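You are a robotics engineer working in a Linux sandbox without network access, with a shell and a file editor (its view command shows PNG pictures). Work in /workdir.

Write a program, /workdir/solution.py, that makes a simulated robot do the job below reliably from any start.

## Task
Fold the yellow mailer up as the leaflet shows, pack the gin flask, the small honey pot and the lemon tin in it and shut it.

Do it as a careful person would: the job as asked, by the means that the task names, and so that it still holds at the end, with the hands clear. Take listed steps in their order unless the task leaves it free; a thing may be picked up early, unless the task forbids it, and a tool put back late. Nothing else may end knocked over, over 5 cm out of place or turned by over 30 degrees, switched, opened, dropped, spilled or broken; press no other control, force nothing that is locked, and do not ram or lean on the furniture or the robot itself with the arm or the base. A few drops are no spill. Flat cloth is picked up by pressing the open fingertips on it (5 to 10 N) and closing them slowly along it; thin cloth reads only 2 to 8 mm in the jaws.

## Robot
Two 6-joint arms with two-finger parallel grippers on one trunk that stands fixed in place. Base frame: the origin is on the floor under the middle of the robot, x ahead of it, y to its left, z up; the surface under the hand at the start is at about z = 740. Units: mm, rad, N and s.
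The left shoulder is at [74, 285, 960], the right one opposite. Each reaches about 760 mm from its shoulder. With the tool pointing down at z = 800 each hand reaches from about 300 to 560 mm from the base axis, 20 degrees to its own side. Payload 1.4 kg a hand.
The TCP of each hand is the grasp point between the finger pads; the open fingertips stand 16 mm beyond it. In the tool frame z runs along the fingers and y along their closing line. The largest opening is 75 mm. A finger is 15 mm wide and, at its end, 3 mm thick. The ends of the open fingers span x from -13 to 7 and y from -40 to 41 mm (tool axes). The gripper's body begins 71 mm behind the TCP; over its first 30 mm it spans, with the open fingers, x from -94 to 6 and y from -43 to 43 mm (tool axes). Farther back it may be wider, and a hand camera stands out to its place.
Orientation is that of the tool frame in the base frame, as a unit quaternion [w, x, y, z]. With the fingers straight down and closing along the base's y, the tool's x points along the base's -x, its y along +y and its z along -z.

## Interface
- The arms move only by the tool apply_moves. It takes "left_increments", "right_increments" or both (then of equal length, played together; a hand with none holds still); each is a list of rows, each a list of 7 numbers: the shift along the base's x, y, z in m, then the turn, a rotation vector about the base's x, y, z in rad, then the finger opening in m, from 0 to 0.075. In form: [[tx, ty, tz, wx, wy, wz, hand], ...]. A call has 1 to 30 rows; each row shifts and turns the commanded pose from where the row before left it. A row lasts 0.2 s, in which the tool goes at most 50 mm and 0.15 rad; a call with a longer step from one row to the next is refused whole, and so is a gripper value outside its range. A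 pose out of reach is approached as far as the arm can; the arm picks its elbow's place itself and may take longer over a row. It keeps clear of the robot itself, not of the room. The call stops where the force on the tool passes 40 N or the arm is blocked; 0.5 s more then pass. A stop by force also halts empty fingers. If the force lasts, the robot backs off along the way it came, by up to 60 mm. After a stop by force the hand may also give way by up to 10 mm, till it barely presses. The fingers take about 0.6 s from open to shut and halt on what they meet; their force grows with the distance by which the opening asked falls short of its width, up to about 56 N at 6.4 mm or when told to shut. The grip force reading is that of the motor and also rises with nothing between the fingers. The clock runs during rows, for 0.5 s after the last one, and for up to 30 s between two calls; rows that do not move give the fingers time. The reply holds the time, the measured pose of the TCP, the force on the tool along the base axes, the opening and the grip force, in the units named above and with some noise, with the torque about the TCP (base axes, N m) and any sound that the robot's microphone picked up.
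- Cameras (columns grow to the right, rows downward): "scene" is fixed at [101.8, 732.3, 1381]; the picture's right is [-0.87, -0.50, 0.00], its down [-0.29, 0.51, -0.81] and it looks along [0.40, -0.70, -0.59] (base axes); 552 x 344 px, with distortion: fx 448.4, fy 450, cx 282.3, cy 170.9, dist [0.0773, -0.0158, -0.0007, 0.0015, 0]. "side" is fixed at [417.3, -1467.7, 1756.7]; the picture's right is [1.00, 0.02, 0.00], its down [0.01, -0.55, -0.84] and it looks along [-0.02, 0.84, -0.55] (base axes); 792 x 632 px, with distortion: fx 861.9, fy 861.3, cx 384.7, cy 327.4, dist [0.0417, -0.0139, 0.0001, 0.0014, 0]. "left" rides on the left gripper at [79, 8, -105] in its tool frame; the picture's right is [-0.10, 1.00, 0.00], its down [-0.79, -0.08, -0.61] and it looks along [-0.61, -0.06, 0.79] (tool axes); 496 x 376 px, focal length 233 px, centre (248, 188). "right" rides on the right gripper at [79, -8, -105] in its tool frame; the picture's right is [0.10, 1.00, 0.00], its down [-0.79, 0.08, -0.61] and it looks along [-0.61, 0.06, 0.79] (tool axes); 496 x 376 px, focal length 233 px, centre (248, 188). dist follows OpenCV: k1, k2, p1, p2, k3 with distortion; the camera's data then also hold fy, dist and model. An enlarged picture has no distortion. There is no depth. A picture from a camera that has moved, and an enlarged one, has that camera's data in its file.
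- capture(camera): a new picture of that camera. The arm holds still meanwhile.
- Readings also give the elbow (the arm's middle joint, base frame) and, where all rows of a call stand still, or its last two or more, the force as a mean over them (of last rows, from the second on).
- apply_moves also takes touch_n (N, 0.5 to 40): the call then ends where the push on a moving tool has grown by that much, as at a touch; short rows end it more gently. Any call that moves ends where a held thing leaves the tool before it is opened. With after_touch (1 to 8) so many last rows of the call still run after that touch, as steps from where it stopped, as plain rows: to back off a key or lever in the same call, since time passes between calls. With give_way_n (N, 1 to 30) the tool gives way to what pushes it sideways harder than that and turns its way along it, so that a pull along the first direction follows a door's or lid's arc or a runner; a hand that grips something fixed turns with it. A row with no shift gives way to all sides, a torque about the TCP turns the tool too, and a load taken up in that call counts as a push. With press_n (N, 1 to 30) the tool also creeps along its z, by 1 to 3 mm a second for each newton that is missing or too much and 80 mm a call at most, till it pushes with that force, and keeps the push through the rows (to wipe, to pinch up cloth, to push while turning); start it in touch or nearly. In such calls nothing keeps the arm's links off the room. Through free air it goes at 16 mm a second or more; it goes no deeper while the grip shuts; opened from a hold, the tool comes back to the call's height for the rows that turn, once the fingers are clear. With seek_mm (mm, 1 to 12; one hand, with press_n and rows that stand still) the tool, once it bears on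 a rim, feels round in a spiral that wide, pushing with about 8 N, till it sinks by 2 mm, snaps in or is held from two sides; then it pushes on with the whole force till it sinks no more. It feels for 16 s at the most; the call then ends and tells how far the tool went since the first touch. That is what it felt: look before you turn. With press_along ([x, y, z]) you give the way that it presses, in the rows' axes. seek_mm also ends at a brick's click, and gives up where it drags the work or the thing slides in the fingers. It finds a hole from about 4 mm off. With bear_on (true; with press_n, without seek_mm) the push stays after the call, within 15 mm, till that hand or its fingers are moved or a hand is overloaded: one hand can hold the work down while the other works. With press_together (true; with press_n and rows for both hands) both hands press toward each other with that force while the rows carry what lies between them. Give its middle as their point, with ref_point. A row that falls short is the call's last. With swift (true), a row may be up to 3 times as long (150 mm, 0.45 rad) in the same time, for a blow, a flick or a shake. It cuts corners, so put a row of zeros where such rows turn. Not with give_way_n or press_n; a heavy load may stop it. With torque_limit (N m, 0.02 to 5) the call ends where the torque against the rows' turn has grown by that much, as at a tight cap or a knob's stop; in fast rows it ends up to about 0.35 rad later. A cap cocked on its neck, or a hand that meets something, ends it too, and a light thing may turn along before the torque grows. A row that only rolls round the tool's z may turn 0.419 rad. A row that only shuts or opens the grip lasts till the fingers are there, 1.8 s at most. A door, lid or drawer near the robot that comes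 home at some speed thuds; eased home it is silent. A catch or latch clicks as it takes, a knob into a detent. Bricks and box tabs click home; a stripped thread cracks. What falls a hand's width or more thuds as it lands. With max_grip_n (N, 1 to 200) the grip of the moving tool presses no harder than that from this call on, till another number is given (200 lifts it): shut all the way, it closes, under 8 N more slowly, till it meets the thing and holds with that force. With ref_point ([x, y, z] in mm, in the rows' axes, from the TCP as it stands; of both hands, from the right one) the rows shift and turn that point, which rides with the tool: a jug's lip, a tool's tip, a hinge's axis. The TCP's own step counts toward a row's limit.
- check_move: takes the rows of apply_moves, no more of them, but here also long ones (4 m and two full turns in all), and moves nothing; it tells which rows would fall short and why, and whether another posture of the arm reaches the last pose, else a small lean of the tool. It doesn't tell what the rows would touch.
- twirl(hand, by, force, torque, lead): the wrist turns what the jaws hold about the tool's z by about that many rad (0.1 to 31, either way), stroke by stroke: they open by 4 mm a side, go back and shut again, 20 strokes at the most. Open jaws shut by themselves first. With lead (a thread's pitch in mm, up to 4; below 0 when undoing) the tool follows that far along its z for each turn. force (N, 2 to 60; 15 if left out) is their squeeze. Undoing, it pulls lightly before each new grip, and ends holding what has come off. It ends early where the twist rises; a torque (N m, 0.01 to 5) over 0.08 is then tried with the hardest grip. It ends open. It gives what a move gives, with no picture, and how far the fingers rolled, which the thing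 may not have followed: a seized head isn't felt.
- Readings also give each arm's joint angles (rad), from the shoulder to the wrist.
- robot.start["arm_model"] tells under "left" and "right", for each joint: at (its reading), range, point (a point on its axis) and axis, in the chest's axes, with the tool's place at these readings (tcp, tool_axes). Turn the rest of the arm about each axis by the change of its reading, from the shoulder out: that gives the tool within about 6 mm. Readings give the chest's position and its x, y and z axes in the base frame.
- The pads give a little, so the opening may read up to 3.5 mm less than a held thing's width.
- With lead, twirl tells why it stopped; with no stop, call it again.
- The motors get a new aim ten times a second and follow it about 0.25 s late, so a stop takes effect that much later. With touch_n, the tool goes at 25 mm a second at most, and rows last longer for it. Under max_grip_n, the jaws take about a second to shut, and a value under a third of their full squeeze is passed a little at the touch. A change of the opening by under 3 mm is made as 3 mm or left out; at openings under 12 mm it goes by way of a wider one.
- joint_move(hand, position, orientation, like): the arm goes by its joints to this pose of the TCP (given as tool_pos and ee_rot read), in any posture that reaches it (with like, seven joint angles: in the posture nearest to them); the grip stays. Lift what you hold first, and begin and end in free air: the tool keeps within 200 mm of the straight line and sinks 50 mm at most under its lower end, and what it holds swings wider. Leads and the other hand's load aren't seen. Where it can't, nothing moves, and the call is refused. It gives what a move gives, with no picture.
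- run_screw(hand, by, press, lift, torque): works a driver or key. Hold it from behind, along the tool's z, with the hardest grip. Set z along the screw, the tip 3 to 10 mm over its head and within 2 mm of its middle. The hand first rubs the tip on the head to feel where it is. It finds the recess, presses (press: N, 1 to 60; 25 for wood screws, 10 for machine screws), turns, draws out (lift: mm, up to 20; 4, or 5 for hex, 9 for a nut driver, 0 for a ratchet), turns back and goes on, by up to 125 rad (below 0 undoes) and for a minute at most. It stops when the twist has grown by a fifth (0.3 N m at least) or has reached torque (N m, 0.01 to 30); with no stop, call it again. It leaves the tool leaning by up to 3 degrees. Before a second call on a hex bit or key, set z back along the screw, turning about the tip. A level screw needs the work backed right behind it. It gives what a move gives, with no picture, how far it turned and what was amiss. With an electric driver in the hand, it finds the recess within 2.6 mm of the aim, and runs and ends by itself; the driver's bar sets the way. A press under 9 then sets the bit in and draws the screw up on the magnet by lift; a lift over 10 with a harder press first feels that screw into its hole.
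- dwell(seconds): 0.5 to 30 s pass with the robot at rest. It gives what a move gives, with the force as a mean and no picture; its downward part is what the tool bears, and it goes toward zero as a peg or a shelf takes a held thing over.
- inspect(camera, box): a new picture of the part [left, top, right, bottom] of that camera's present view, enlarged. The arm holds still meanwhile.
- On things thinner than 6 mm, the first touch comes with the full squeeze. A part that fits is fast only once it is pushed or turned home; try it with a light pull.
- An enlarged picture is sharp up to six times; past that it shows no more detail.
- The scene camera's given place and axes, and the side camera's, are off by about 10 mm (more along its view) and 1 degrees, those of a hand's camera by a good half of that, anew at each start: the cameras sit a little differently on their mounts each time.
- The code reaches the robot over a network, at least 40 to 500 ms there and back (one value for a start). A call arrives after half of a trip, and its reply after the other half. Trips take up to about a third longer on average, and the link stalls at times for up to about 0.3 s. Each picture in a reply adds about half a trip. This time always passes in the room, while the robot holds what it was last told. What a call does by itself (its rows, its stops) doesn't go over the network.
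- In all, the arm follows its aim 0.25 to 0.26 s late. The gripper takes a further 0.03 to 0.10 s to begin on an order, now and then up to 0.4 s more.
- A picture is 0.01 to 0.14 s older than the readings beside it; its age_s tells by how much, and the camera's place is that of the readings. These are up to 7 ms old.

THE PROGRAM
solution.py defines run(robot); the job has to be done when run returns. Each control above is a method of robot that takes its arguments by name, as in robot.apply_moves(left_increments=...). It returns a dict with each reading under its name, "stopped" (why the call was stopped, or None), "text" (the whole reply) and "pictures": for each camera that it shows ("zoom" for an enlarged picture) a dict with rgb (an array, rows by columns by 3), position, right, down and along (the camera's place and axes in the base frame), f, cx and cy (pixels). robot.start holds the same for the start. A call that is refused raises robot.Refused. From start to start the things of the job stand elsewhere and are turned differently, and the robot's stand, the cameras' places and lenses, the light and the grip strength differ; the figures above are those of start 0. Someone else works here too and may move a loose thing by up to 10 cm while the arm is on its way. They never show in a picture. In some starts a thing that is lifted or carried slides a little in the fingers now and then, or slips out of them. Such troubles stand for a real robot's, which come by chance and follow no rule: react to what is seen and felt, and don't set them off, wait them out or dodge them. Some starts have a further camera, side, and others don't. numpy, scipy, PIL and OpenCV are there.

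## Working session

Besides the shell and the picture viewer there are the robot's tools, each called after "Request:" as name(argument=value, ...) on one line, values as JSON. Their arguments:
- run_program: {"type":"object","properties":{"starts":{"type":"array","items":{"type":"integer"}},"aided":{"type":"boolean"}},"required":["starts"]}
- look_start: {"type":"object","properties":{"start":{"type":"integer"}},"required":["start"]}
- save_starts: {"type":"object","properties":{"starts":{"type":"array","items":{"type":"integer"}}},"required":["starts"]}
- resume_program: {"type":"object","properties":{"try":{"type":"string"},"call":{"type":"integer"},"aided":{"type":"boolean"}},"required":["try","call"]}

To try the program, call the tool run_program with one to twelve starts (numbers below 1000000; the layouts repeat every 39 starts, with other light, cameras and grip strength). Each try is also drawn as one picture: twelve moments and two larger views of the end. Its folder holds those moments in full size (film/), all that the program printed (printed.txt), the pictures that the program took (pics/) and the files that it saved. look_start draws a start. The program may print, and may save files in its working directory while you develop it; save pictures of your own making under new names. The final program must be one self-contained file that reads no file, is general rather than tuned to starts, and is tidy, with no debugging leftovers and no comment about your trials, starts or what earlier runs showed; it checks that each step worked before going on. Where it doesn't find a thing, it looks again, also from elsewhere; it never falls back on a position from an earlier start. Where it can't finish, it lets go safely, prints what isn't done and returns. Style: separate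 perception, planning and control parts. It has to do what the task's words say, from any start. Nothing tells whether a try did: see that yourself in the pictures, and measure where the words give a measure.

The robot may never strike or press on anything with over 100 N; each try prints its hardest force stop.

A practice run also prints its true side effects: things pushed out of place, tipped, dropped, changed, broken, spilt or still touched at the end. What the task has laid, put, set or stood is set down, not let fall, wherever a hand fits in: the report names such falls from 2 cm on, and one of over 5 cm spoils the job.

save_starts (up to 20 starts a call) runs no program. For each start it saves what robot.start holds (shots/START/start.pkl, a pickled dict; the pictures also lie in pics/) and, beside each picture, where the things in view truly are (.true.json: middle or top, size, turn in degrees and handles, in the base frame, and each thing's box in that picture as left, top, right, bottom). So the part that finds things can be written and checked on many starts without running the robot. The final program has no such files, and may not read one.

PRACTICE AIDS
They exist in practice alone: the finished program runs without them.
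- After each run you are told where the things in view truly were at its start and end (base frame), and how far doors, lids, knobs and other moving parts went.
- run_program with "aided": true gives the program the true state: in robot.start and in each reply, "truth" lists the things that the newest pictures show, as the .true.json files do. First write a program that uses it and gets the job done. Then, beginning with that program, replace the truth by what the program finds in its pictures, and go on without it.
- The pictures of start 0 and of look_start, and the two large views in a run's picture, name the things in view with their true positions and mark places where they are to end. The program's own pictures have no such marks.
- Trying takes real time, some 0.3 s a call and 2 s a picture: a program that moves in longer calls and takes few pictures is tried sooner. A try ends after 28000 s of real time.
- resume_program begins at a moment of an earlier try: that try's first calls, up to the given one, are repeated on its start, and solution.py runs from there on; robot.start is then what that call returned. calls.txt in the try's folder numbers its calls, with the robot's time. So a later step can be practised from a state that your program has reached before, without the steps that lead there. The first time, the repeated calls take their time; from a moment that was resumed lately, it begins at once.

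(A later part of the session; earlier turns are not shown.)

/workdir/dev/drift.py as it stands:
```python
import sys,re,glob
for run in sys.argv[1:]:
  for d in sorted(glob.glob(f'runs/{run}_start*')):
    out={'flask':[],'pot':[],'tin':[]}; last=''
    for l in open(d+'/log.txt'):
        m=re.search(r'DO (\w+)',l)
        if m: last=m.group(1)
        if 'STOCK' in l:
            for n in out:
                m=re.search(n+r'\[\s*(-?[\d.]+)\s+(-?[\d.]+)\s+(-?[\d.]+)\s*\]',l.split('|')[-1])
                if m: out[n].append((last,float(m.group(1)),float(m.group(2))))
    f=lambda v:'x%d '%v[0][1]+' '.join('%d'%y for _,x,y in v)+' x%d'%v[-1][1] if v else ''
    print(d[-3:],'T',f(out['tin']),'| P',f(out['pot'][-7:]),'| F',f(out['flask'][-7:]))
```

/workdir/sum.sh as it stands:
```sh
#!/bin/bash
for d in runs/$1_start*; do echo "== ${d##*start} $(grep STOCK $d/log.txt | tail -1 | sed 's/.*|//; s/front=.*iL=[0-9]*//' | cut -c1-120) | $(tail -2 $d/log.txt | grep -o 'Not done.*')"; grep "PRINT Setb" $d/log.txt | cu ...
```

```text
truly, parts that move: yellow mailer left front ear turns from 90 (shut) to 0 (open) degrees: -0 at the start, -0 to 172 on the way, 89.5 at the end; yellow mailer left wall top turns from 90 (shut) to 0 (open) degrees: 0 at the start, 0 to 98.8 on the way, 80.9 at the end; yellow mailer left inner wall turns from 90 (shut) to 0 (open) degrees: 0 at the start, 0 to 106.8 on the way, 98.4 at the end; yellow mailer left outer wall turns from 90 (shut) to 0 (open) degrees: -0 at the start, -0 to 90.6 on the way, 89.6 at the end; yellow mailer left back ear turns from 90 (shut) to 0 (open) degrees: 0 at the start, 0 to 172 on the way, 89.5 at the end; yellow mailer front wall turns from 90 (shut) to 0 (open) degrees: 0 at the start, -0.3 to 92.5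 on the way, 89.2 at the end; yellow mailer right inner wall turns from 90 (shut) to 0 (open) degrees: 0 at the start, 0 to 108.6 on the way, 98.3 at the end; yellow mailer right wall top turns from 90 (shut) to 0 (open) degrees: 0 at the start, 0 to 93.1 on the way, 80.9 at the end

start 221: the program ran to its end; ended at 1480 s after 677 calls; force stops 0; side effects: none; picture: runs/162_start221/film.png
truly, at the start (base frame, mm): yellow mailer middle [440.0, -12.0, 741.0], turned -90.0 degrees; gin flask middle [458.0, 438.0, 751.0], turned 159.0 degrees; yellow mailer inside top [444.0, -12.0, 743.0], turned -90.0 degrees; small honey pot middle [481.0, -294.0, 756.0], turned 135.0 degrees; lemon tin middle [652.0, -184.0, 749.0], turned -98.0 degrees; yellow mailer right front ear middle [359.0, -126.0, 741.0], turned to -0.0 degrees (shut 90.0, open 0.0); yellow mailer front wall middle [357.0, -13.0, 741.0], turned to -0.0 degrees (shut 90.0, open 0.0); yellow mailer right outer wall middle [441.0, -135.0, 741.0], turned to -0.0 degrees (shut 90.0, open 0.0); yellow mailer left front ear middle [357.0, 101.0, 741.0], turned to -0.0 degrees (shut 90.0, open 0.0); yellow mailer right wall top middle [441.0, -167.0, 741.0], turned to 0.0 degrees (shut 90.0, open 0.0); yellow mailer right inner wall middle [441.0, -199.0, 741.0], turned to 0.0 degrees (shut 90.0, open 0.0); yellow mailer left wall top middle [439.0, 143.0, 741.0], turned to 0.0 degrees (shut 90.0, open 0.0); yellow mailer left outer wall middle [439.0, 110.0, 741.0], turned to -0.0 degrees (shut 90.0, open 0.0); yellow mailer left inner wall middle [439.0, 175.0, 741.0], turned to 0.0 degrees (shut 90.0, open 0.0); yellow mailer right back ear middle [522.0, -125.0, 741.0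], turned to 0.0 degrees (shut 90.0, open 0.0); yellow mailer back wall middle [523.0, -12.0, 741.0], turned to -0.0 degrees (shut 90.0, open 0.0)
truly, at the end (base frame, mm): yellow mailer middle [404.0, -10.0, 741.0], turned -95.0 degrees; gin flask middle [427.0, -27.0, 754.0], turned -5.0 degrees; yellow mailer inside top [408.0, -10.0, 743.0], turned -95.0 degrees; small honey pot middle [376.0, -43.0, 759.0], turned 117.0 degrees; lemon tin middle [397.0, 38.0, 752.0], turned -117.0 degrees; yellow mailer left wall top middle [411.0, 80.0, 800.0], turned to 80.9 degrees (shut 90.0, open 0.0); yellow mailer right wall top middle [397.0, -99.0, 800.0], turned to 83.9 degrees (shut 90.0, open 0.0); yellow mailer left front ear middle [381.0, 83.0, 769.0], turned to 89.5 degrees (shut 90.0, open 0.0); yellow mailer right front ear middle [366.0, -97.0, 769.0], turned to 89.5 degrees (shut 90.0, open 0.0); yellow mailer left lid wing middle [411.0, 71.0, 776.0], turned to 93.1 degrees (shut 90.0, open 0.0); yellow mailer left outer wall middle [412.0, 84.0, 771.0], turned to 89.6 degrees (shut 90.0, open 0.0); yellow mailer right lid wing middle [398.0, -91.0, 776.0], turned to 90.7 degrees (shut 90.0, open 0.0); yellow mailer right outer wall middle [397.0, -103.0, 771.0], turned to 89.5 degrees (shut 90.0, open 0.0); yellow mailer left inner wall middle [411.0, 77.0, 772.0], turned to 98.3 degrees (shut 90.0, open 0.0); yellow mailer right inner wall middle [397.0, -96.0, 772.0], turned to 95.4 degrees (shut 90.0, open 0.0); yellow mailer right back ear middle [427.0, -102.0, 769.0], turned to 89.5 degrees (shut 90.0, open 0.0)
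truly, parts that move: yellow mailer right front ear turns from 90 (shut) to 0 (open) degrees: -0 at the start, -0 to 172 on the way, 89.5 at the end; yellow mailer front wall turns from 90 (shut) to 0 (open) degrees: -0 at the start, -0.1 to 92.5 on the way, 89.2 at the end; yellow mailer right outer wall turns from 90 (shut) to 0 (open) degrees: -0 at the start, -0 to 90.5 on the way, 89.5 at the end; yellow mailer left front ear turns from 90 (shut) to 0 (open) degrees: -0 at the start, -0 to 172 on the way, 89.5 at the end; yellow mailer right wall top turns from 90 (shut) to 0 (open) degrees: 0 at the start, 0 to 98.8 on the way, 83.9 at the end; yellow mailer right inner wall turns from 90 (shut) to 0 (open) degrees: 0 at the start, 0 to 103.7 on the way, 95.4 at the end; yellow mailer left wall top turns from 90 (shut) to 0 (open) degrees: 0 at the start, 0 to 98.9 on the way, 80.9 at the end; yellow mailer left outer wall turns from 90 (shut) to 0 (open) degrees: -0 at the start, -0 to 90.5 on the way, 89.6 at the end

start 222: the program ran to its end; ended at 1476 s after 654 calls; force stops 0; side effects: none; picture: runs/162_start222/film.png
truly, at the start (base frame, mm): yellow mailer middle [363.0, -108.0, 741.0], turned -88.0 degrees; gin flask middle [374.0, 228.0, 751.0], turned 80.0 degrees; yellow mailer inside top [367.0, -108.0, 743.0], turned -88.0 degrees; small honey pot middle [497.0, -276.0, 756.0], turned -32.0 degrees; lemon tin middle [407.0, -486.0, 749.0], turned 95.0 degrees; yellow mailer left front ear middle [278.0, 2.0, 741.0], turned to -0.0 degrees (shut 90.0, open 0.0); yellow mailer right inner wall middle [370.0, -295.0, 741.0], turned to 0.0 degrees (shut 90.0, open 0.0); yellow mailer left outer wall middle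 [359.0, 14.0, 741.0], turned to -0.0 degrees (shut 90.0, open 0.0); yellow mailer left wall top middle [358.0, 47.0, 741.0], turned to 0.0 degrees (shut 90.0, open 0.0); yellow mailer left inner wall middle [357.0, 78.0, 741.0], turned to 0.0 degrees (shut 90.0, open 0.0); yellow mailer right wall top middle [369.0, -263.0, 741.0], turned to 0.0 degrees (shut 90.0, open 0.0); yellow mailer front wall middle [281.0, -111.0, 741.0], turned to 0.0 degrees (shut 90.0, open 0.0); yellow mailer right outer wall middle [368.0, -231.0, 741.0], turned to -0.0 degrees (shut 90.0, open 0.0); yellow mailer right front ear middle [286.0, -225.0, 741.0], turned to -0.0 degrees (shut 90.0, open 0.0); yellow mailer left back ear middle [441.0, 8.0, 741.0], turned to 0.0 degrees (shut 90.0, open 0.0); yellow mailer right back ear middle [449.0, -219.0, 741.0], turned to 0.0 degrees (shut 90.0, open 0.0)
truly, at the end (base frame, mm): yellow mailer middle [404.0, 8.0, 741.0], turned -91.0 degrees; gin flask middle [426.0, -10.0, 754.0], turned -2.0 degrees; yellow mailer inside top [408.0, 8.0, 743.0], turned -91.0 degrees; small honey pot middle [377.0, -30.0, 759.0], turned -49.0 degrees; lemon tin middle [392.0, 55.0, 752.0], turned 78.0 degrees; yellow mailer left wall top middle [405.0, 98.0, 800.0], turned to 82.3 degrees (shut 90.0, open 0.0); yellow mailer right wall top middle [402.0, -83.0, 800.0], turned to 80.8 degrees (shut 90.0, open 0.0); yellow mailer left front ear middle [375.0, 98.0, 769.0], turned to 89.5 degrees (shut 90.0, open 0.0); yellow mailer left lid wing middle [406.0, 88.0, 776.0], turned to 94.2 degrees (shut 90.0, open 0.0); yellow mailer left outer wall middle [405.0, 101.0, 771.0], turned to 89.6 degrees (shut 90.0, open 0.0); yellow mailer left inner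 wall middle [405.0, 94.0, 772.0], turned to 96.9 degrees (shut 90.0, open 0.0); yellow mailer right lid wing middle [403.0, -74.0, 776.0], turned to 91.7 degrees (shut 90.0, open 0.0); yellow mailer right outer wall middle [402.0, -86.0, 771.0], turned to 89.6 degrees (shut 90.0, open 0.0); yellow mailer right inner wall middle [402.0, -79.0, 772.0], turned to 98.4 degrees (shut 90.0, open 0.0); yellow mailer left back ear middle [435.0, 97.0, 769.0], turned to 89.5 degrees (shut 90.0, open 0.0); yellow mailer right back ear middle [432.0, -83.0, 769.0], turned to 89.5 degrees (shut 90.0, open 0.0)
truly, parts that move: yellow mailer left front ear turns from 90 (shut) to 0 (open) degrees: -0 at the start, -0 to 172 on the way, 89.5 at the end; yellow mailer right inner wall turns from 90 (shut) to 0 (open) degrees: 0 at the start, 0 to 111.4 on the way, 98.4 at the end; yellow mailer left outer wall turns from 90 (shut) to 0 (open) degrees: -0 at the start, -0 to 90.6 on the way, 89.6 at the end; yellow mailer left wall top turns from 90 (shut) to 0 (open) degrees: 0 at the start, 0 to 99.2 on the way, 82.3 at the end; yellow mailer left inner wall turns from 90 (shut) to 0 (open) degrees: 0 at the start, 0 to 111.5 on the way, 96.9 at the end; yellow mailer right wall top turns from 90 (shut) to 0 (open) degrees: 0 at the start, 0 to 98.8 on the way, 80.8 at the end; yellow mailer front wall turns from 90 (shut) to 0 (open) degrees: 0 at the start, 0 to 92.6 on the way, 89.3 at the end; yellow mailer right outer wall turns from 90 (shut) to 0 (open) degrees: -0 at the start, -0.1 to 90.5 on the way, 89.6 at the end

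start 223: the program ran to its end; ended at 1545 s after 635 calls; force stops 0; side effects: none; picture: runs/162_start223/film.png
truly, at the start (base frame, mm): yellow mailer middle [474.0, 3.0, 741.0], turned -81.0 degrees; gin flask middle [329.0, 405.0, 751.0], turned 36.0 degrees; yellow mailer inside top [478.0, 4.0, 743.0], turned -81.0 degrees; small honey pot middle [297.0, -264.0, 756.0], turned 32.0 degrees; lemon tin middle [279.0, -26.0, 749.0], turned 77.0 degrees; yellow mailer left front ear middle [375.0, 102.0, 741.0], turned to -0.0 degrees (shut 90.0, open 0.0); yellow mailer left inner wall middle [444.0, 187.0, 741.0], turned to 0.0 degrees (shut 90.0, open 0.0); yellow mailer front wall middle [393.0, -10.0, 741.0], turned to 0.0 degrees (shut 90.0, open 0.0); yellow mailer left wall top middle [449.0, 156.0, 741.0], turned to 0.0 degrees (shut 90.0, open 0.0); yellow mailer right front ear middle [412.0, -122.0, 741.0], turned to -0.0 degrees (shut 90.0, open 0.0); yellow mailer left outer wall middle [454.0, 124.0, 741.0], turned to -0.0 degrees (shut 90.0, open 0.0); yellow mailer right outer wall middle [494.0, -118.0, 741.0], turned to -0.0 degrees (shut 90.0, open 0.0); yellow mailer left back ear middle [536.0, 128.0, 741.0], turned to 0.0 degrees (shut 90.0, open 0.0); yellow mailer right wall top middle [500.0, -150.0, 741.0], turned to 0.0 degrees (shut 90.0, open 0.0); yellow mailer right inner wall middle [505.0, -181.0, 741.0], turned to 0.0 degrees (shut 90.0, open 0.0); yellow mailer back wall middle [556.0, 17.0, 741.0], turned to -0.0 degrees (shut 90.0, open 0.0)
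truly, at the end (base frame, mm): yellow mailer middle [410.0, -15.0, 741.0], turned -92.0 degrees; gin flask middle [431.0, -4.0, 754.0], turned 177.0 degrees; small honey pot middle [386.0, 23.0, 759.0], turned -10.0 degrees; lemon tin middle [393.0, -61.0, 752.0], turned 60.0 degrees; yellow mailer right wall top middle [406.0, -105.0, 800.0], turned to 80.0 degrees (shut 90.0, open 0.0); yellow mailer left wall top middle [413.0, 75.0, 800.0], turned to 80.7 degrees (shut 90.0, open 0.0); yellow mailer right front ear middle [376.0, -104.0, 769.0], turned to 89.5 degrees (shut 90.0, open 0.0); yellow mailer left front ear middle [382.0, 76.0, 769.0], turned to 89.5 degrees (shut 90.0, open 0.0); yellow mailer right lid wing middle [408.0, -96.0, 776.0], turned to 92.2 degrees (shut 90.0, open 0.0); yellow mailer right outer wall middle [406.0, -109.0, 771.0], turned to 89.6 degrees (shut 90.0, open 0.0); yellow mailer right inner wall middle [407.0, -102.0, 772.0], turned to 99.2 degrees (shut 90.0, open 0.0); yellow mailer left lid wing middle [413.0, 65.0, 776.0], turned to 93.3 degrees (shut 90.0, open 0.0); yellow mailer left outer wall middle [413.0, 78.0, 771.0], turned to 89.6 degrees (shut 90.0, open 0.0); yellow mailer left inner wall middle [413.0, 71.0, 772.0], turned to 98.5 degrees (shut 90.0, open 0.0); yellow mailer left back ear middle [442.0, 74.0, 769.0], turned to 89.5 degrees (shut 90.0, open 0.0); yellow mailer lid middle [410.0, -15.0, 797.0], turned to 91.4 degrees (shut 90.0, open 0.0)
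truly, parts that move: yellow mailer left front ear turns from 90 (shut) to 0 (open) degrees: -0 at the start, -0 to 172 on the way, 89.5 at the end; yellow mailer left inner wall turns from 90 (shut) to 0 (open) degrees: 0 at the start, -0.6 to 106 on the way, 98.5 at the end; yellow mailer front wall turns from 90 (shut) to 0 (open) degrees: 0 at the start, -0.7 to 92.5 on the way, 89.3 at the end; yellow mailer left wall top turns from 90 (shut) to 0 (open) degrees: 0 at the start, 0 to 99 on the way, 80.7 at the end; yellow mailer right front ear turns from 90 (shut) to 0 (open) degrees: -0 at the start, -0 to 172 on the way, 89.5 at the end; yellow mailer left outer wall turns from 90 (shut) to 0 (open) degrees: -0 at the start, -0 to 90.6 on the way, 89.6 at the end; yellow mailer right outer wall turns from 90 (shut) to 0 (open) degrees: -0 at the start, -0.1 to 90.5 on the way, 89.6 at the end; yellow mailer left back ear turns from 90 (shut) to 0 (open) degrees: 0 at the start, 0 to 172 on the way, 89.5 at the end

start 224: the program ran to its end; ended at 1531 s after 700 calls; force stops 0; side effects: none; picture: runs/162_start224/film.png
truly, at the start (base frame, mm): yellow mailer middle [401.0, -20.0, 741.0], turned -76.0 degrees; gin flask middle [346.0, 313.0, 751.0], turned -55.0 degrees; yellow mailer inside top [405.0, -19.0, 743.0], turned -76.0 degrees; small honey pot middle [472.0, -344.0, 756.0], turned 55.0 degrees; lemon tin middle [394.0, -281.0, 749.0], turned 110.0 degrees; yellow mailer left front ear middle [295.0, 71.0, 741.0], turned to -0.0 degrees (shut 90.0, open 0.0); yellow mailer right front ear middle [349.0, -150.0, 741.0], turned to -0.0 degrees (shut 90.0, open 0.0); yellow mailer right wall top middle [438.0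, -170.0, 741.0], turned to 0.0 degrees (shut 90.0, open 0.0); yellow mailer right inner wall middle [445.0, -201.0, 741.0], turned to 0.0 degrees (shut 90.0, open 0.0); yellow mailer right outer wall middle [430.0, -139.0, 741.0], turned to -0.0 degrees (shut 90.0, open 0.0); yellow mailer front wall middle [321.0, -40.0, 741.0], turned to 0.0 degrees (shut 90.0, open 0.0); yellow mailer left outer wall middle [372.0, 99.0, 741.0], turned to -0.0 degrees (shut 90.0, open 0.0); yellow mailer left wall top middle [364.0, 130.0, 741.0], turned to 0.0 degrees (shut 90.0, open 0.0); yellow mailer left inner wall middle [357.0, 161.0, 741.0], turned to 0.0 degrees (shut 90.0, open 0.0); yellow mailer right back ear middle [507.0, -111.0, 741.0], turned to 0.0 degrees (shut 90.0, open 0.0); yellow mailer left back ear middle [453.0, 110.0, 741.0], turned to 0.0 degrees (shut 90.0, open 0.0)
truly, at the end (base frame, mm): yellow mailer middle [415.0, 4.0, 741.0], turned -90.0 degrees; gin flask middle [438.0, 16.0, 754.0], turned 180.0 degrees; yellow mailer inside top [419.0, 4.0, 743.0], turned -90.0 degrees; small honey pot middle [391.0, 38.0, 759.0], turned 40.0 degrees; lemon tin middle [402.0, -48.0, 752.0], turned 96.0 degrees; yellow mailer left wall top middle [416.0, 95.0, 800.0], turned to 81.9 degrees (shut 90.0, open 0.0); yellow mailer right wall top middle [415.0, -86.0, 800.0], turned to 80.7 degrees (shut 90.0, open 0.0); yellow mailer left front ear middle [385.0, 95.0, 769.0], turned to 89.5 degrees (shut 90.0, open 0.0); yellow mailer right front ear middle [384.0, -85.0, 769.0], turned to 89.5 degrees (shut 90.0, open 0.0); yellow mailer left lid wing middle [417.0, 86.0, 776.0], turned to 91.8 degrees (shut 90.0, open 0.0); yellow mailer left outer wall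 middle [416.0, 98.0, 771.0], turned to 89.6 degrees (shut 90.0, open 0.0); yellow mailer right lid wing middle [415.0, -77.0, 776.0], turned to 91.3 degrees (shut 90.0, open 0.0); yellow mailer left inner wall middle [416.0, 91.0, 772.0], turned to 97.3 degrees (shut 90.0, open 0.0); yellow mailer right outer wall middle [415.0, -89.0, 771.0], turned to 89.6 degrees (shut 90.0, open 0.0); yellow mailer right inner wall middle [415.0, -82.0, 772.0], turned to 98.5 degrees (shut 90.0, open 0.0); yellow mailer left back ear middle [446.0, 94.0, 769.0], turned to 89.5 degrees (shut 90.0, open 0.0)
truly, parts that move: yellow mailer left front ear turns from 90 (shut) to 0 (open) degrees: -0 at the start, -0 to 172 on the way, 89.5 at the end; yellow mailer right front ear turns from 90 (shut) to 0 (open) degrees: -0 at the start, -0 to 172 on the way, 89.5 at the end; yellow mailer right wall top turns from 90 (shut) to 0 (open) degrees: 0 at the start, 0 to 99.5 on the way, 80.7 at the end; yellow mailer right inner wall turns from 90 (shut) to 0 (open) degrees: 0 at the start, 0 to 102.4 on the way, 98.5 at the end; yellow mailer right outer wall turns from 90 (shut) to 0 (open) degrees: -0 at the start, -0 to 90.5 on the way, 89.6 at the end; yellow mailer front wall turns from 90 (shut) to 0 (open) degrees: 0 at the start, -0.3 to 92.5 on the way, 89.2 at the end; yellow mailer left outer wall turns from 90 (shut) to 0 (open) degrees: -0 at the start, -0 to 90.5 on the way, 89.6 at the end; yellow mailer left wall top turns from 90 (shut) to 0 (open) degrees: 0 at the start, 0 to 99.3 on the way, 81.9 at the end

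start 225: the program ran to its end; ended at 1540 s after 672 calls; force stops 0; side effects: none; picture: runs/162_start225/film.png
truly, at the start (base frame, mm): yellow mailer middle [438.0, -47.0, 741.0], turned -66.0 degrees; gin flask middle [470.0, 350.0, 751.0], turned -117.0 degrees; yellow mailer inside top [441.0, -45.0, 743.0], turned -66.0 degrees; small honey pot middle [692.0, -195.0, 756.0], turned 7.0 degrees; lemon tin middle [420.0, -313.0, 749.0], turned -90.0 degrees; yellow mailer left wall top middle [375.0, 95.0, 741.0], turned to 0.0 degrees (shut 90.0, open 0.0); yellow mailer left inner wall middle [362.0, 124.0, 741.0], turned to 0.0 degrees (shut 90.0, open 0.0); yellow mailer left front ear middle [317.0, 24.0, 741.0], turned to -0.0 degrees (shut 90.0, open 0.0); yellow mailer left outer wall middle [388.0, 65.0, 741.0], turned to -0.0 degrees (shut 90.0, open 0.0); yellow mailer right front ear middle [409.0, -184.0, 741.0], turned to -0.0 degrees (shut 90.0, open 0.0); yellow mailer left back ear middle [466.0, 90.0, 741.0], turned to 0.0 degrees (shut 90.0, open 0.0); yellow mailer front wall middle [362.0, -80.0, 741.0], turned to 0.0 degrees (shut 90.0, open 0.0); yellow mailer right outer wall middle [487.0, -159.0, 741.0], turned to -0.0 degrees (shut 90.0, open 0.0); yellow mailer right wall top middle [500.0, -188.0, 741.0], turned to 0.0 degrees (shut 90.0, open 0.0); yellow mailer right inner wall middle [513.0, -217.0, 741.0], turned to 0.0 degrees (shut 90.0, open 0.0); yellow mailer back wall middle [514.0, -13.0, 741.0], turned to -0.0 degrees (shut 90.0, open 0.0)
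truly, at the end (base frame, mm): yellow mailer middle [404.0, 15.0, 741.0], turned -93.0 degrees; gin flask middle [428.0, 29.0, 754.0], turned 177.0 degrees; yellow mailer inside top [408.0, 15.0, 743.0], turned -93.0 degrees; small honey pot middle [382.0, 53.0, 759.0], turned -10.0 degrees; lemon tin middle [390.0, -34.0, 752.0], turned -108.0 degrees; yellow mailer right wall top middle [400.0, -75.0, 800.0], turned to 80.6 degrees (shut 90.0, open 0.0); yellow mailer left wall top middle [408.0, 106.0, 800.0], turned to 81.8 degrees (shut 90.0, open 0.0); yellow mailer left front ear middle [377.0, 107.0, 769.0], turned to 89.5 degrees (shut 90.0, open 0.0); yellow mailer right front ear middle [369.0, -73.0, 769.0], turned to 89.5 degrees (shut 90.0, open 0.0); yellow mailer right lid wing middle [401.0, -66.0, 776.0], turned to 92.2 degrees (shut 90.0, open 0.0); yellow mailer right outer wall middle [399.0, -78.0, 771.0], turned to 89.6 degrees (shut 90.0, open 0.0); yellow mailer left lid wing middle [408.0, 96.0, 776.0], turned to 93.6 degrees (shut 90.0, open 0.0); yellow mailer left outer wall middle [408.0, 109.0, 771.0], turned to 89.6 degrees (shut 90.0, open 0.0); yellow mailer right inner wall middle [400.0, -71.0, 772.0], turned to 98.6 degrees (shut 90.0, open 0.0); yellow mailer left inner wall middle [407.0, 102.0, 772.0], turned to 97.4 degrees (shut 90.0, open 0.0); yellow mailer right back ear middle [429.0, -76.0, 769.0], turned to 89.5 degrees (shut 90.0, open 0.0)
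truly, parts that move: yellow mailer left wall top turns from 90 (shut) to 0 (open) degrees: 0 at the start, 0 to 98.6 on the way, 81.8 at the end; yellow mailer left inner wall turns from 90 (shut) to 0 (open) degrees: 0 at the start, 0 to 108.8 on the way, 97.4 at the end; yellow mailer left front ear turns from 90 (shut) to 0 (open) degrees: -0 at the start, -0 to 172 on the way, 89.5 at the end; yellow mailer left outer wall turns from 90 (shut) to 0 (open) degrees: -0 at the start, -0 to 90.5 on the way, 89.6 at the end; yellow mailer right front ear turns from 90 (shut) to 0 (open) degrees: -0 at the start, -0 to 172 on the way, 89.5 at the end; yellow mailer left back ear turns from 90 (shut) to 0 (open) degrees: 0 at the start, 0 to 172 on the way, 89.5 at the end; yellow mailer front wall turns from 90 (shut) to 0 (open) degrees: 0 at the start, -0.2 to 92.5 on the way, 89.2 at the end; yellow mailer right outer wall turns from 90 (shut) to 0 (open) degrees: -0 at the start, -0 to 90.5 on the way, 89.6 at the end

start 226: the program ran to its end; ended at 1556 s after 705 calls; force stops 0; side effects: none; picture: runs/162_start226/film.png
truly, at the start (base frame, mm): yellow mailer middle [468.0, 51.0, 741.0], turned -119.0 degrees; gin flask middle [542.0, 301.0, 751.0], turned -113.0 degrees; yellow mailer inside top [472.0, 49.0, 743.0], turned -119.0 degrees; small honey pot middle [632.0, -155.0, 756.0], turned -72.0 degrees; lemon tin middle [725.0, -265.0, 749.0], turned 34.0 degrees; yellow mailer front wall middle [396.0, 92.0, 741.0], turned to 0.0 degrees (shut 90.0, open 0.0); yellow mailer left front ear middle [453.0, 190.0, 741.0], turned to -0.0 degrees (shut 90.0, open 0.0); yellow mailer right front ear middle [341.0, -8.0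, 741.0], turned to -0.0 degrees (shut 90.0, open 0.0); absinthe glass middle [465.0, -775.0, 786.0], turned -90.0 degrees; yellow mailer left outer wall middle [528.0, 158.0, 741.0], turned to -0.0 degrees (shut 90.0, open 0.0); yellow mailer right outer wall middle [408.0, -56.0, 741.0], turned to -0.0 degrees (shut 90.0, open 0.0); yellow mailer left wall top middle [544.0, 186.0, 741.0], turned to 0.0 degrees (shut 90.0, open 0.0); yellow mailer right wall top middle [392.0, -84.0, 741.0], turned to 0.0 degrees (shut 90.0, open 0.0); yellow mailer left inner wall middle [560.0, 214.0, 741.0], turned to 0.0 degrees (shut 90.0, open 0.0); yellow mailer right inner wall middle [377.0, -112.0, 741.0], turned to 0.0 degrees (shut 90.0, open 0.0); yellow mailer back wall middle [541.0, 11.0, 741.0], turned to -0.0 degrees (shut 90.0, open 0.0)
truly, at the end (base frame, mm): yellow mailer middle [417.0, -6.0, 741.0], turned -94.0 degrees; gin flask middle [442.0, 13.0, 754.0], turned 176.0 degrees; yellow mailer inside top [421.0, -7.0, 743.0], turned -94.0 degrees; small honey pot middle [396.0, 33.0, 759.0], turned -91.0 degrees; lemon tin middle [404.0, -51.0, 752.0], turned 16.0 degrees; yellow mailer right wall top middle [411.0, -96.0, 800.0], turned to 82.1 degrees (shut 90.0, open 0.0); yellow mailer left wall top middle [423.0, 84.0, 800.0], turned to 81.4 degrees (shut 90.0, open 0.0); yellow mailer left front ear middle [393.0, 86.0, 769.0], turned to 89.5 degrees (shut 90.0, open 0.0); yellow mailer right front ear middle [381.0, -94.0, 769.0], turned to 89.5 degrees (shut 90.0, open 0.0); yellow mailer right lid wing middle [413.0, -87.0, 776.0], turned to 92.2 degrees (shut 90.0, open 0.0); yellow mailer right outer wall middle [411.0, -100.0, 771.0], turned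 to 89.6 degrees (shut 90.0, open 0.0); yellow mailer left lid wing middle [423.0, 74.0, 776.0], turned to 93.3 degrees (shut 90.0, open 0.0); yellow mailer left outer wall middle [423.0, 87.0, 771.0], turned to 89.6 degrees (shut 90.0, open 0.0); yellow mailer right inner wall middle [412.0, -93.0, 772.0], turned to 97.2 degrees (shut 90.0, open 0.0); yellow mailer left inner wall middle [423.0, 80.0, 772.0], turned to 97.8 degrees (shut 90.0, open 0.0); yellow mailer right back ear middle [441.0, -98.0, 769.0], turned to 89.5 degrees (shut 90.0, open 0.0)
truly, parts that move: yellow mailer front wall turns from 90 (shut) to 0 (open) degrees: 0 at the start, -0.3 to 92.5 on the way, 89.2 at the end; yellow mailer left front ear turns from 90 (shut) to 0 (open) degrees: -0 at the start, -0 to 172 on the way, 89.5 at the end; yellow mailer right front ear turns from 90 (shut) to 0 (open) degrees: -0 at the start, -0 to 172 on the way, 89.5 at the end; yellow mailer left outer wall turns from 90 (shut) to 0 (open) degrees: -0 at the start, -0 to 90.5 on the way, 89.6 at the end; yellow mailer right outer wall turns from 90 (shut) to 0 (open) degrees: -0 at the start, -0 to 90.5 on the way, 89.6 at the end; yellow mailer left wall top turns from 90 (shut) to 0 (open) degrees: 0 at the start, 0 to 99.1 on the way, 81.4 at the end; yellow mailer right wall top turns from 90 (shut) to 0 (open) degrees: 0 at the start, 0 to 98.9 on the way, 82.1 at the end; yellow mailer left inner wall turns from 90 (shut) to 0 (open) degrees: 0 at the start, 0 to 107.9 on the way, 97.8 at the end

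start 227: the program ran to its end; ended at 1434 s after 634 calls; force stops 0; side effects: none; picture: runs/162_start227/film.png
truly, at the start (base frame, mm): yellow mailer middle [444.0, 64.0, 741.0], turned 136.0 degrees; gin flask middle [395.0, 315.0, 751.0], turned -78.0 degrees; yellow mailer inside top [442.0, 61.0, 743.0], turned 136.0 degrees; small honey pot middle [451.0, -322.0, 756.0], turned 143.0 degrees; lemon tin middle [478.0, -180.0, 749.0], turned -137.0 degrees; yellow mailer tuck flap middle [277.0, -111.0, 741.0], turned to -0.0 degrees (shut 90.0, open 0.0); yellow mailer right wall top middle [333.0, 171.0, 741.0], turned to 0.0 degrees (shut 90.0, open 0.0); yellow mailer right outer wall middle [356.0, 148.0, 741.0], turned to -0.0 degrees (shut 90.0, open 0.0); yellow mailer right inner wall middle [310.0, 193.0, 741.0], turned to 0.0 degrees (shut 90.0, open 0.0); yellow mailer right back ear middle [306.0, 83.0, 741.0], turned to 0.0 degrees (shut 90.0, open 0.0); yellow mailer lid middle [331.0, -55.0, 741.0], turned to -0.0 degrees (shut 90.0, open 0.0); yellow mailer left lid wing middle [405.0, -127.0, 741.0], turned to 0.0 degrees (shut 90.0, open 0.0); yellow mailer right front ear middle [419.0, 201.0, 741.0], turned to -0.0 degrees (shut 90.0, open 0.0); yellow mailer right lid wing middle [256.0, 16.0, 741.0], turned to 0.0 degrees (shut 90.0, open 0.0); yellow mailer back wall middle [387.0, 3.0, 741.0], turned to -0.0 degrees (shut 90.0, open 0.0); yellow mailer left back ear middle [470.0, -74.0, 741.0], turned to 0.0 degrees (shut 90.0, open 0.0)
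truly, at the end (base frame, mm): yellow mailer middle [417.0, 3.0, 741.0], turned -90.0 degrees; gin flask middle [440.0, 16.0, 754.0], turned -179.0 degrees; yellow mailer inside top [421.0, 3.0, 743.0], turned -90.0 degrees; small honey pot middle [393.0, 37.0, 759.0], turned 129.0 degrees; lemon tin middle [407.0, -51.0, 752.0], turned -150.0 degrees; yellow mailer left wall top middle [417.0, 93.0, 800.0], turned to 80.9 degrees (shut 90.0, open 0.0); yellow mailer right wall top middle [418.0, -88.0, 800.0], turned to 82.6 degrees (shut 90.0, open 0.0); yellow mailer left front ear middle [386.0, 93.0, 769.0], turned to 89.5 degrees (shut 90.0, open 0.0); yellow mailer right front ear middle [387.0, -88.0, 769.0], turned to 89.5 degrees (shut 90.0, open 0.0); yellow mailer left lid wing middle [418.0, 83.0, 776.0], turned to 93.3 degrees (shut 90.0, open 0.0); yellow mailer left outer wall middle [417.0, 96.0, 771.0], turned to 89.6 degrees (shut 90.0, open 0.0); yellow mailer left inner wall middle [417.0, 89.0, 772.0], turned to 98.3 degrees (shut 90.0, open 0.0); yellow mailer right lid wing middle [418.0, -79.0, 776.0], turned to 90.8 degrees (shut 90.0, open 0.0); yellow mailer right outer wall middle [418.0, -91.0, 771.0], turned to 89.6 degrees (shut 90.0, open 0.0); yellow mailer right inner wall middle [418.0, -84.0, 772.0], turned to 96.7 degrees (shut 90.0, open 0.0); yellow mailer left back ear middle [447.0, 93.0, 769.0], turned to 89.5 degrees (shut 90.0, open 0.0)
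truly, parts that move: yellow mailer tuck flap turns from 90 (shut) to 0 (open) degrees: -0 at the start, -0 to 122.1 on the way, 88.3 at the end; yellow mailer right wall top turns from 90 (shut) to 0 (open) degrees: 0 at the start, 0 to 98.7 on the way, 82.6 at the end; yellow mailer right outer wall turns from 90 (shut) to 0 (open) degrees: -0 at the start, -0 to 90.5 on the way, 89.6 at the end; yellow mailer right inner wall turns from 90 (shut) to 0 (open) degrees: 0 at the start, 0 to 107.2 on the way, 96.7 at the end; yellow mailer right back ear turns from 90 (shut) to 0 (open) degrees: 0 at the start, 0 to 172 on the way, 89.5 at the end; yellow mailer lid turns from 90 (shut) to 0 (open) degrees: -0 at the start, -1.2 to 91.3 on the way, 91.3 at the end; yellow mailer left lid wing turns from 90 (shut) to 0 (open) degrees: 0 at the start, -1.3 to 172 on the way, 93.3 at the end; yellow mailer right front ear turns from 90 (shut) to 0 (open) degrees: -0 at the start, -0 to 172 on the way, 89.5 at the end

start 228: the program ran to its end; ended at 1636 s after 755 calls; force stops 1, the hardest at 40 N; side effects: none; picture: runs/162_start228/film.png
truly, at the start (base frame, mm): yellow mailer middle [462.0, -87.0, 741.0], turned 148.0 degrees; gin flask middle [257.0, 235.0, 751.0], turned 114.0 degrees; yellow mailer inside top [460.0, -90.0, 743.0], turned 148.0 degrees; small honey pot middle [286.0, -316.0, 756.0], turned 137.0 degrees; lemon tin middle [291.0, -419.0, 749.0], turned 38.0 degrees; yellow mailer tuck flap middle [333.0, -291.0, 741.0], turned to -0.0 degrees (shut 90.0, open 0.0); yellow mailer right inner wall middle [304.0, 13.0, 741.0], turned to 0.0 degrees (shut 90.0, open 0.0); yellow mailer lid middle [375.0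, -226.0, 741.0], turned to -0.0 degrees (shut 90.0, open 0.0); yellow mailer right wall top middle [331.0, -4.0, 741.0], turned to 0.0 degrees (shut 90.0, open 0.0); yellow mailer right outer wall middle [359.0, -21.0, 741.0], turned to -0.0 degrees (shut 90.0, open 0.0); yellow mailer right lid wing middle [287.0, -171.0, 741.0], turned to 0.0 degrees (shut 90.0, open 0.0); yellow mailer right back ear middle [323.0, -95.0, 741.0], turned to 0.0 degrees (shut 90.0, open 0.0); yellow mailer left lid wing middle [462.0, -281.0, 741.0], turned to 0.0 degrees (shut 90.0, open 0.0); yellow mailer back wall middle [418.0, -157.0, 741.0], turned to -0.0 degrees (shut 90.0, open 0.0); yellow mailer right front ear middle [410.0, 43.0, 741.0], turned to -0.0 degrees (shut 90.0, open 0.0); yellow mailer left back ear middle [515.0, -216.0, 741.0], turned to 0.0 degrees (shut 90.0, open 0.0)
truly, at the end (base frame, mm): yellow mailer middle [409.0, 19.0, 741.0], turned -89.0 degrees; gin flask middle [433.0, 4.0, 754.0], turned 1.0 degrees; small honey pot middle [381.0, -19.0, 759.0], turned 120.0 degrees; lemon tin middle [397.0, 66.0, 752.0], turned 18.0 degrees; yellow mailer left wall top middle [408.0, 109.0, 800.0], turned to 84.3 degrees (shut 90.0, open 0.0); yellow mailer right wall top middle [410.0, -71.0, 800.0], turned to 81.5 degrees (shut 90.0, open 0.0); yellow mailer left front ear middle [377.0, 109.0, 769.0], turned to 89.5 degrees (shut 90.0, open 0.0); yellow mailer left lid wing middle [408.0, 100.0, 776.0], turned to 91.7 degrees (shut 90.0, open 0.0); yellow mailer left outer wall middle [407.0, 112.0, 771.0], turned to 89.5 degrees (shut 90.0, open 0.0); yellow mailer right lid wing middle [410.0, -63.0, 776.0], turned to 91.1 degrees (shut 90.0,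 open 0.0); yellow mailer right outer wall middle [410.0, -75.0, 771.0], turned to 89.6 degrees (shut 90.0, open 0.0); yellow mailer left inner wall middle [408.0, 105.0, 772.0], turned to 94.9 degrees (shut 90.0, open 0.0); yellow mailer right inner wall middle [410.0, -68.0, 772.0], turned to 97.7 degrees (shut 90.0, open 0.0); yellow mailer left back ear middle [437.0, 109.0, 769.0], turned to 89.5 degrees (shut 90.0, open 0.0); yellow mailer right back ear middle [440.0, -71.0, 769.0], turned to 89.5 degrees (shut 90.0, open 0.0); yellow mailer lid middle [409.0, 19.0, 797.0], turned to 91.2 degrees (shut 90.0, open 0.0)
truly, parts that move: yellow mailer tuck flap turns from 90 (shut) to 0 (open) degrees: -0 at the start, -0 to 126 on the way, 88.3 at the end; yellow mailer right inner wall turns from 90 (shut) to 0 (open) degrees: 0 at the start, 0 to 109.8 on the way, 97.7 at the end; yellow mailer lid turns from 90 (shut) to 0 (open) degrees: -0 at the start, -1.4 to 91.3 on the way, 91.2 at the end; yellow mailer right wall top turns from 90 (shut) to 0 (open) degrees: 0 at the start, 0 to 99.3 on the way, 81.5 at the end; yellow mailer right outer wall turns from 90 (shut) to 0 (open) degrees: -0 at the start, -0 to 90.5 on the way, 89.6 at the end; yellow mailer right lid wing turns from 90 (shut) to 0 (open) degrees: 0 at the start, -1.4 to 172 on the way, 91.1 at the end; yellow mailer right back ear turns from 90 (shut) to 0 (open) degrees: 0 at the start, 0 to 172 on the way, 89.5 at the end; yellow mailer left lid wing turns from 90 (shut) to 0 (open) degrees: 0 at the start, 0 to 172 on the way, 91.7 at the end

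start 229: the program ran to its end; ended at 1769 s after 685 calls; force stops 0; side effects: none; picture: runs/162_start229/film.png
truly, at the start (base frame, mm): yellow mailer middle [385.0, -103.0, 741.0], turned -74.0 degrees; gin flask middle [371.0, 342.0, 751.0], turned -63.0 degrees; yellow mailer inside top [389.0, -101.0, 743.0], turned -74.0 degrees; small honey pot middle [493.0, -355.0, 756.0], turned -174.0 degrees; lemon tin middle [539.0, -272.0, 749.0], turned -101.0 degrees; yellow mailer left front ear middle [275.0, -17.0, 741.0], turned to -0.0 degrees (shut 90.0, open 0.0); yellow mailer left inner wall middle [333.0, 76.0, 741.0], turned to 0.0 degrees (shut 90.0, open 0.0); yellow mailer left wall top middle [342.0, 46.0, 741.0], turned to 0.0 degrees (shut 90.0, open 0.0); yellow mailer left outer wall middle [351.0, 15.0, 741.0], turned to -0.0 degrees (shut 90.0, open 0.0); yellow mailer left back ear middle [432.0, 29.0, 741.0], turned to 0.0 degrees (shut 90.0, open 0.0); yellow mailer front wall middle [306.0, -126.0, 741.0], turned to 0.0 degrees (shut 90.0, open 0.0); yellow mailer back wall middle [465.0, -79.0, 741.0], turned to -0.0 degrees (shut 90.0, open 0.0); yellow mailer left lid wing middle [515.0, 43.0, 741.0], turned to 0.0 degrees (shut 90.0, open 0.0); yellow mailer right front ear middle [339.0, -235.0, 741.0], turned to -0.0 degrees (shut 90.0, open 0.0); yellow mailer lid middle [543.0, -56.0, 741.0], turned to -0.0 degrees (shut 90.0, open 0.0); yellow mailer right outer wall middle [420.0, -220.0, 741.0], turned to -0.0 degrees (shut 90.0, open 0.0)
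truly, at the end (base frame, mm): yellow mailer middle [398.0, 11.0, 741.0], turned -88.0 degrees; gin flask middle [421.0, 24.0, 754.0], turned -179.0 degrees; yellow mailer inside top [402.0, 11.0, 743.0], turned -88.0 degrees; small honey pot middle [374.0, 47.0, 759.0], turned 172.0 degrees; lemon tin middle [387.0, -35.0, 752.0], turned 155.0 degrees; yellow mailer left wall top middle [395.0, 101.0, 800.0], turned to 82.0 degrees (shut 90.0, open 0.0); yellow mailer right wall top middle [401.0, -79.0, 800.0], turned to 81.1 degrees (shut 90.0, open 0.0); yellow mailer right front ear middle [370.0, -80.0, 769.0], turned to 89.5 degrees (shut 90.0, open 0.0); yellow mailer left front ear middle [364.0, 100.0, 769.0], turned to 89.5 degrees (shut 90.0, open 0.0); yellow mailer left lid wing middle [396.0, 92.0, 776.0], turned to 93.4 degrees (shut 90.0, open 0.0); yellow mailer right lid wing middle [401.0, -70.0, 776.0], turned to 92.9 degrees (shut 90.0, open 0.0); yellow mailer left outer wall middle [395.0, 104.0, 771.0], turned to 89.6 degrees (shut 90.0, open 0.0); yellow mailer right outer wall middle [401.0, -82.0, 771.0], turned to 89.6 degrees (shut 90.0, open 0.0); yellow mailer left inner wall middle [395.0, 97.0, 772.0], turned to 97.2 degrees (shut 90.0, open 0.0); yellow mailer right inner wall middle [400.0, -75.0, 772.0], turned to 98.1 degrees (shut 90.0, open 0.0); yellow mailer left back ear middle [424.0, 102.0, 769.0], turned to 89.5 degrees (shut 90.0, open 0.0)
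truly, parts that move: yellow mailer left front ear turns from 90 (shut) to 0 (open) degrees: -0 at the start, -0 to 172 on the way, 89.5 at the end; yellow mailer left inner wall turns from 90 (shut) to 0 (open) degrees: 0 at the start, 0 to 110.2 on the way, 97.2 at the end; yellow mailer left wall top turns from 90 (shut) to 0 (open) degrees: 0 at the start, 0 to 99.2 on the way, 82 at the end; yellow mailer left outer wall turns from 90 (shut) to 0 (open) degrees: -0 at the start, -0.1 to 90.5 on the way, 89.6 at the end; yellow mailer left back ear turns from 90 (shut) to 0 (open) degrees: 0 at the start, 0 to 172 on the way, 89.5 at the end; yellow mailer front wall turns from 90 (shut) to 0 (open) degrees: 0 at the start, -0.2 to 92.6 on the way, 89.2 at the end; yellow mailer back wall turns from 90 (shut) to 0 (open) degrees: -0 at the start, -0 to 91.3 on the way, 91.3 at the end; yellow mailer left lid wing turns from 90 (shut) to 0 (open) degrees: 0 at the start, 0 to 172 on the way, 93.4 at the end
```

```bash
cd /workdir; ./sum.sh 162; python3 dev/drift.py 162; mkdir -p /tmp/src162; cp src/* /tmp/src162/
```

```text
== 218  lid=91 tuck=88 wR=92 wL=94 flask[17. 23. 12.]y178 pot[ 38. -28.  18.] tin[-49.  -8.  10.] | 
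== 219  lid=91 tuck=88 wR=92 wL=94 flask[19. 22. 12.]y178 pot[ 39. -26.  18.] tin[-47. -10.  10.] | 
      1 lock the first side: the left hand cannot reach.
      1 lock the first side: the right hand cannot reach.
== 220  lid=91 tuck=88 wR=90 wL=93 flask[15. 23. 12.]y180 pot[ 37. -26.  18.] tin[-44. -13.  10.] | 
== 221  lid=91 tuck=88 wR=91 wL=93 flask[15. 24. 12.]y180 pot[ 35. -25.  18.] tin[-47. -11.  10.] | 
== 222  lid=91 tuck=88 wR=92 wL=94 flask[18. 22. 12.]y179 pot[ 38. -26.  18.] tin[-47. -13.  10.] | 
== 223  lid=91 tuck=88 wR=92 wL=93 flask[-12.  21.  12.]y-1 pot[-37. -25.  18.] tin[ 47. -15.  10.] | 
== 224  lid=91 tuck=88 wR=91 wL=92 flask[-12.  23.  12.]y0 pot[-34. -24.  18.] tin[ 52. -13.  10.] | 
      1 pack the flask: stopped in row 6 (left hand): the held thing left the tool; the commanded pose is now the measured one.
== 225  lid=91 tuck=88 wR=92 wL=94 flask[-15.  23.  12.]y-0 pot[-37. -24.  18.] tin[ 50. -12.  10.] | 
== 226  lid=91 tuck=88 wR=92 wL=93 flask[-21.  24.  12.]y-0 pot[-38. -24.  18.] tin[ 46. -10.  10.] | 
== 227  lid=91 tuck=88 wR=91 wL=93 flask[-13.  23.  12.]y1 pot[-34. -24.  18.] tin[ 54. -10.  10.] | 
== 228  lid=91 tuck=88 wR=91 wL=92 flask[15. 24. 12.]y-180 pot[ 38. -29.  18.] tin[-47. -11.  10.] | 
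      1 pack the flask: stopped in row 2 (left hand): the held thing left the tool; the commanded pose is now the measured one.
      1 pack the tin: stopped in row 3 (right hand): the force on the tool passed its limit at 40 N.
== 229  lid=91 tuck=88 wR=93 wL=93 flask[-12.  23.  12.]y-1 pot[-37. -23.  18.] tin[ 46. -13.  10.] | 
      1 pack the flask: stopped in row 5 (left hand): the held thing left the tool; the commanded pose is now the measured one.
218 T x-49 -7 -7 -10 -9 -10 -10 -8 x-49 | P x38 -24 -24 -27 -29 -29 -29 -28 x38 | F x17 26 26 24 23 23 23 23 x17
219 T x-47 -7 -7 -8 -9 -9 -9 -10 x-47 | P x38 -24 -23 -25 -27 -26 -27 -26 x39 | F x18 24 24 23 22 23 22 22 x19
220 T x-43 -10 -10 -11 -13 -13 -12 -13 x-44 | P x39 -22 -21 -22 -24 -24 -24 -26 x37 | F x15 26 25 25 23 24 23 23 x15
221 T x-44 -9 -10 -10 -12 -12 -10 -11 x-47 | P x38 -21 -22 -23 -27 -26 -25 -25 x35 | F x17 25 25 25 24 24 25 24 x15
222 T x-47 -8 -10 -12 -12 -13 -12 -13 x-47 | P x36 -21 -22 -23 -26 -25 -26 -26 x38 | F x15 26 25 24 22 22 23 22 x18
223 T x47 -10 -9 -11 -14 -14 -15 -15 x47 | P x-38 -23 -22 -23 -24 -24 -25 -25 x-37 | F x-11 25 26 25 23 23 22 21 x-12
224 T x51 -8 -9 -9 -12 -11 -12 -13 x52 | P x-34 -21 -22 -23 -25 -24 -25 -24 x-34 | F x-13 26 25 24 23 24 22 23 x-12
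225 T x48 -9 -8 -8 -11 -11 -12 -12 x50 | P x-37 -22 -22 -21 -24 -23 -24 -24 x-37 | F x-16 25 25 25 24 24 23 23 x-15
226 T x45 -8 -9 -11 -10 -11 -11 -10 x46 | P x-37 -22 -22 -23 -23 -23 -23 -24 x-38 | F x-19 26 25 24 24 24 23 24 x-21
227 T x53 -7 -8 -9 -10 -11 -10 -10 x54 | P x-36 -23 -22 -23 -24 -24 -24 -24 x-34 | F x-13 25 25 24 23 23 23 23 x-13
228 T x-45 -10 -10 -10 -11 -11 -11 -11 x-47 | P x38 -21 -23 -24 -27 -26 -27 -29 x38 | F x14 26 25 25 24 24 24 24 x15
229 T x45 -10 -10 -12 -13 -13 -14 -13 x46 | P x-37 -21 -21 -23 -24 -24 -24 -23 x-37 | F x-13 26 26 24 23 24 23 23 x-12
```

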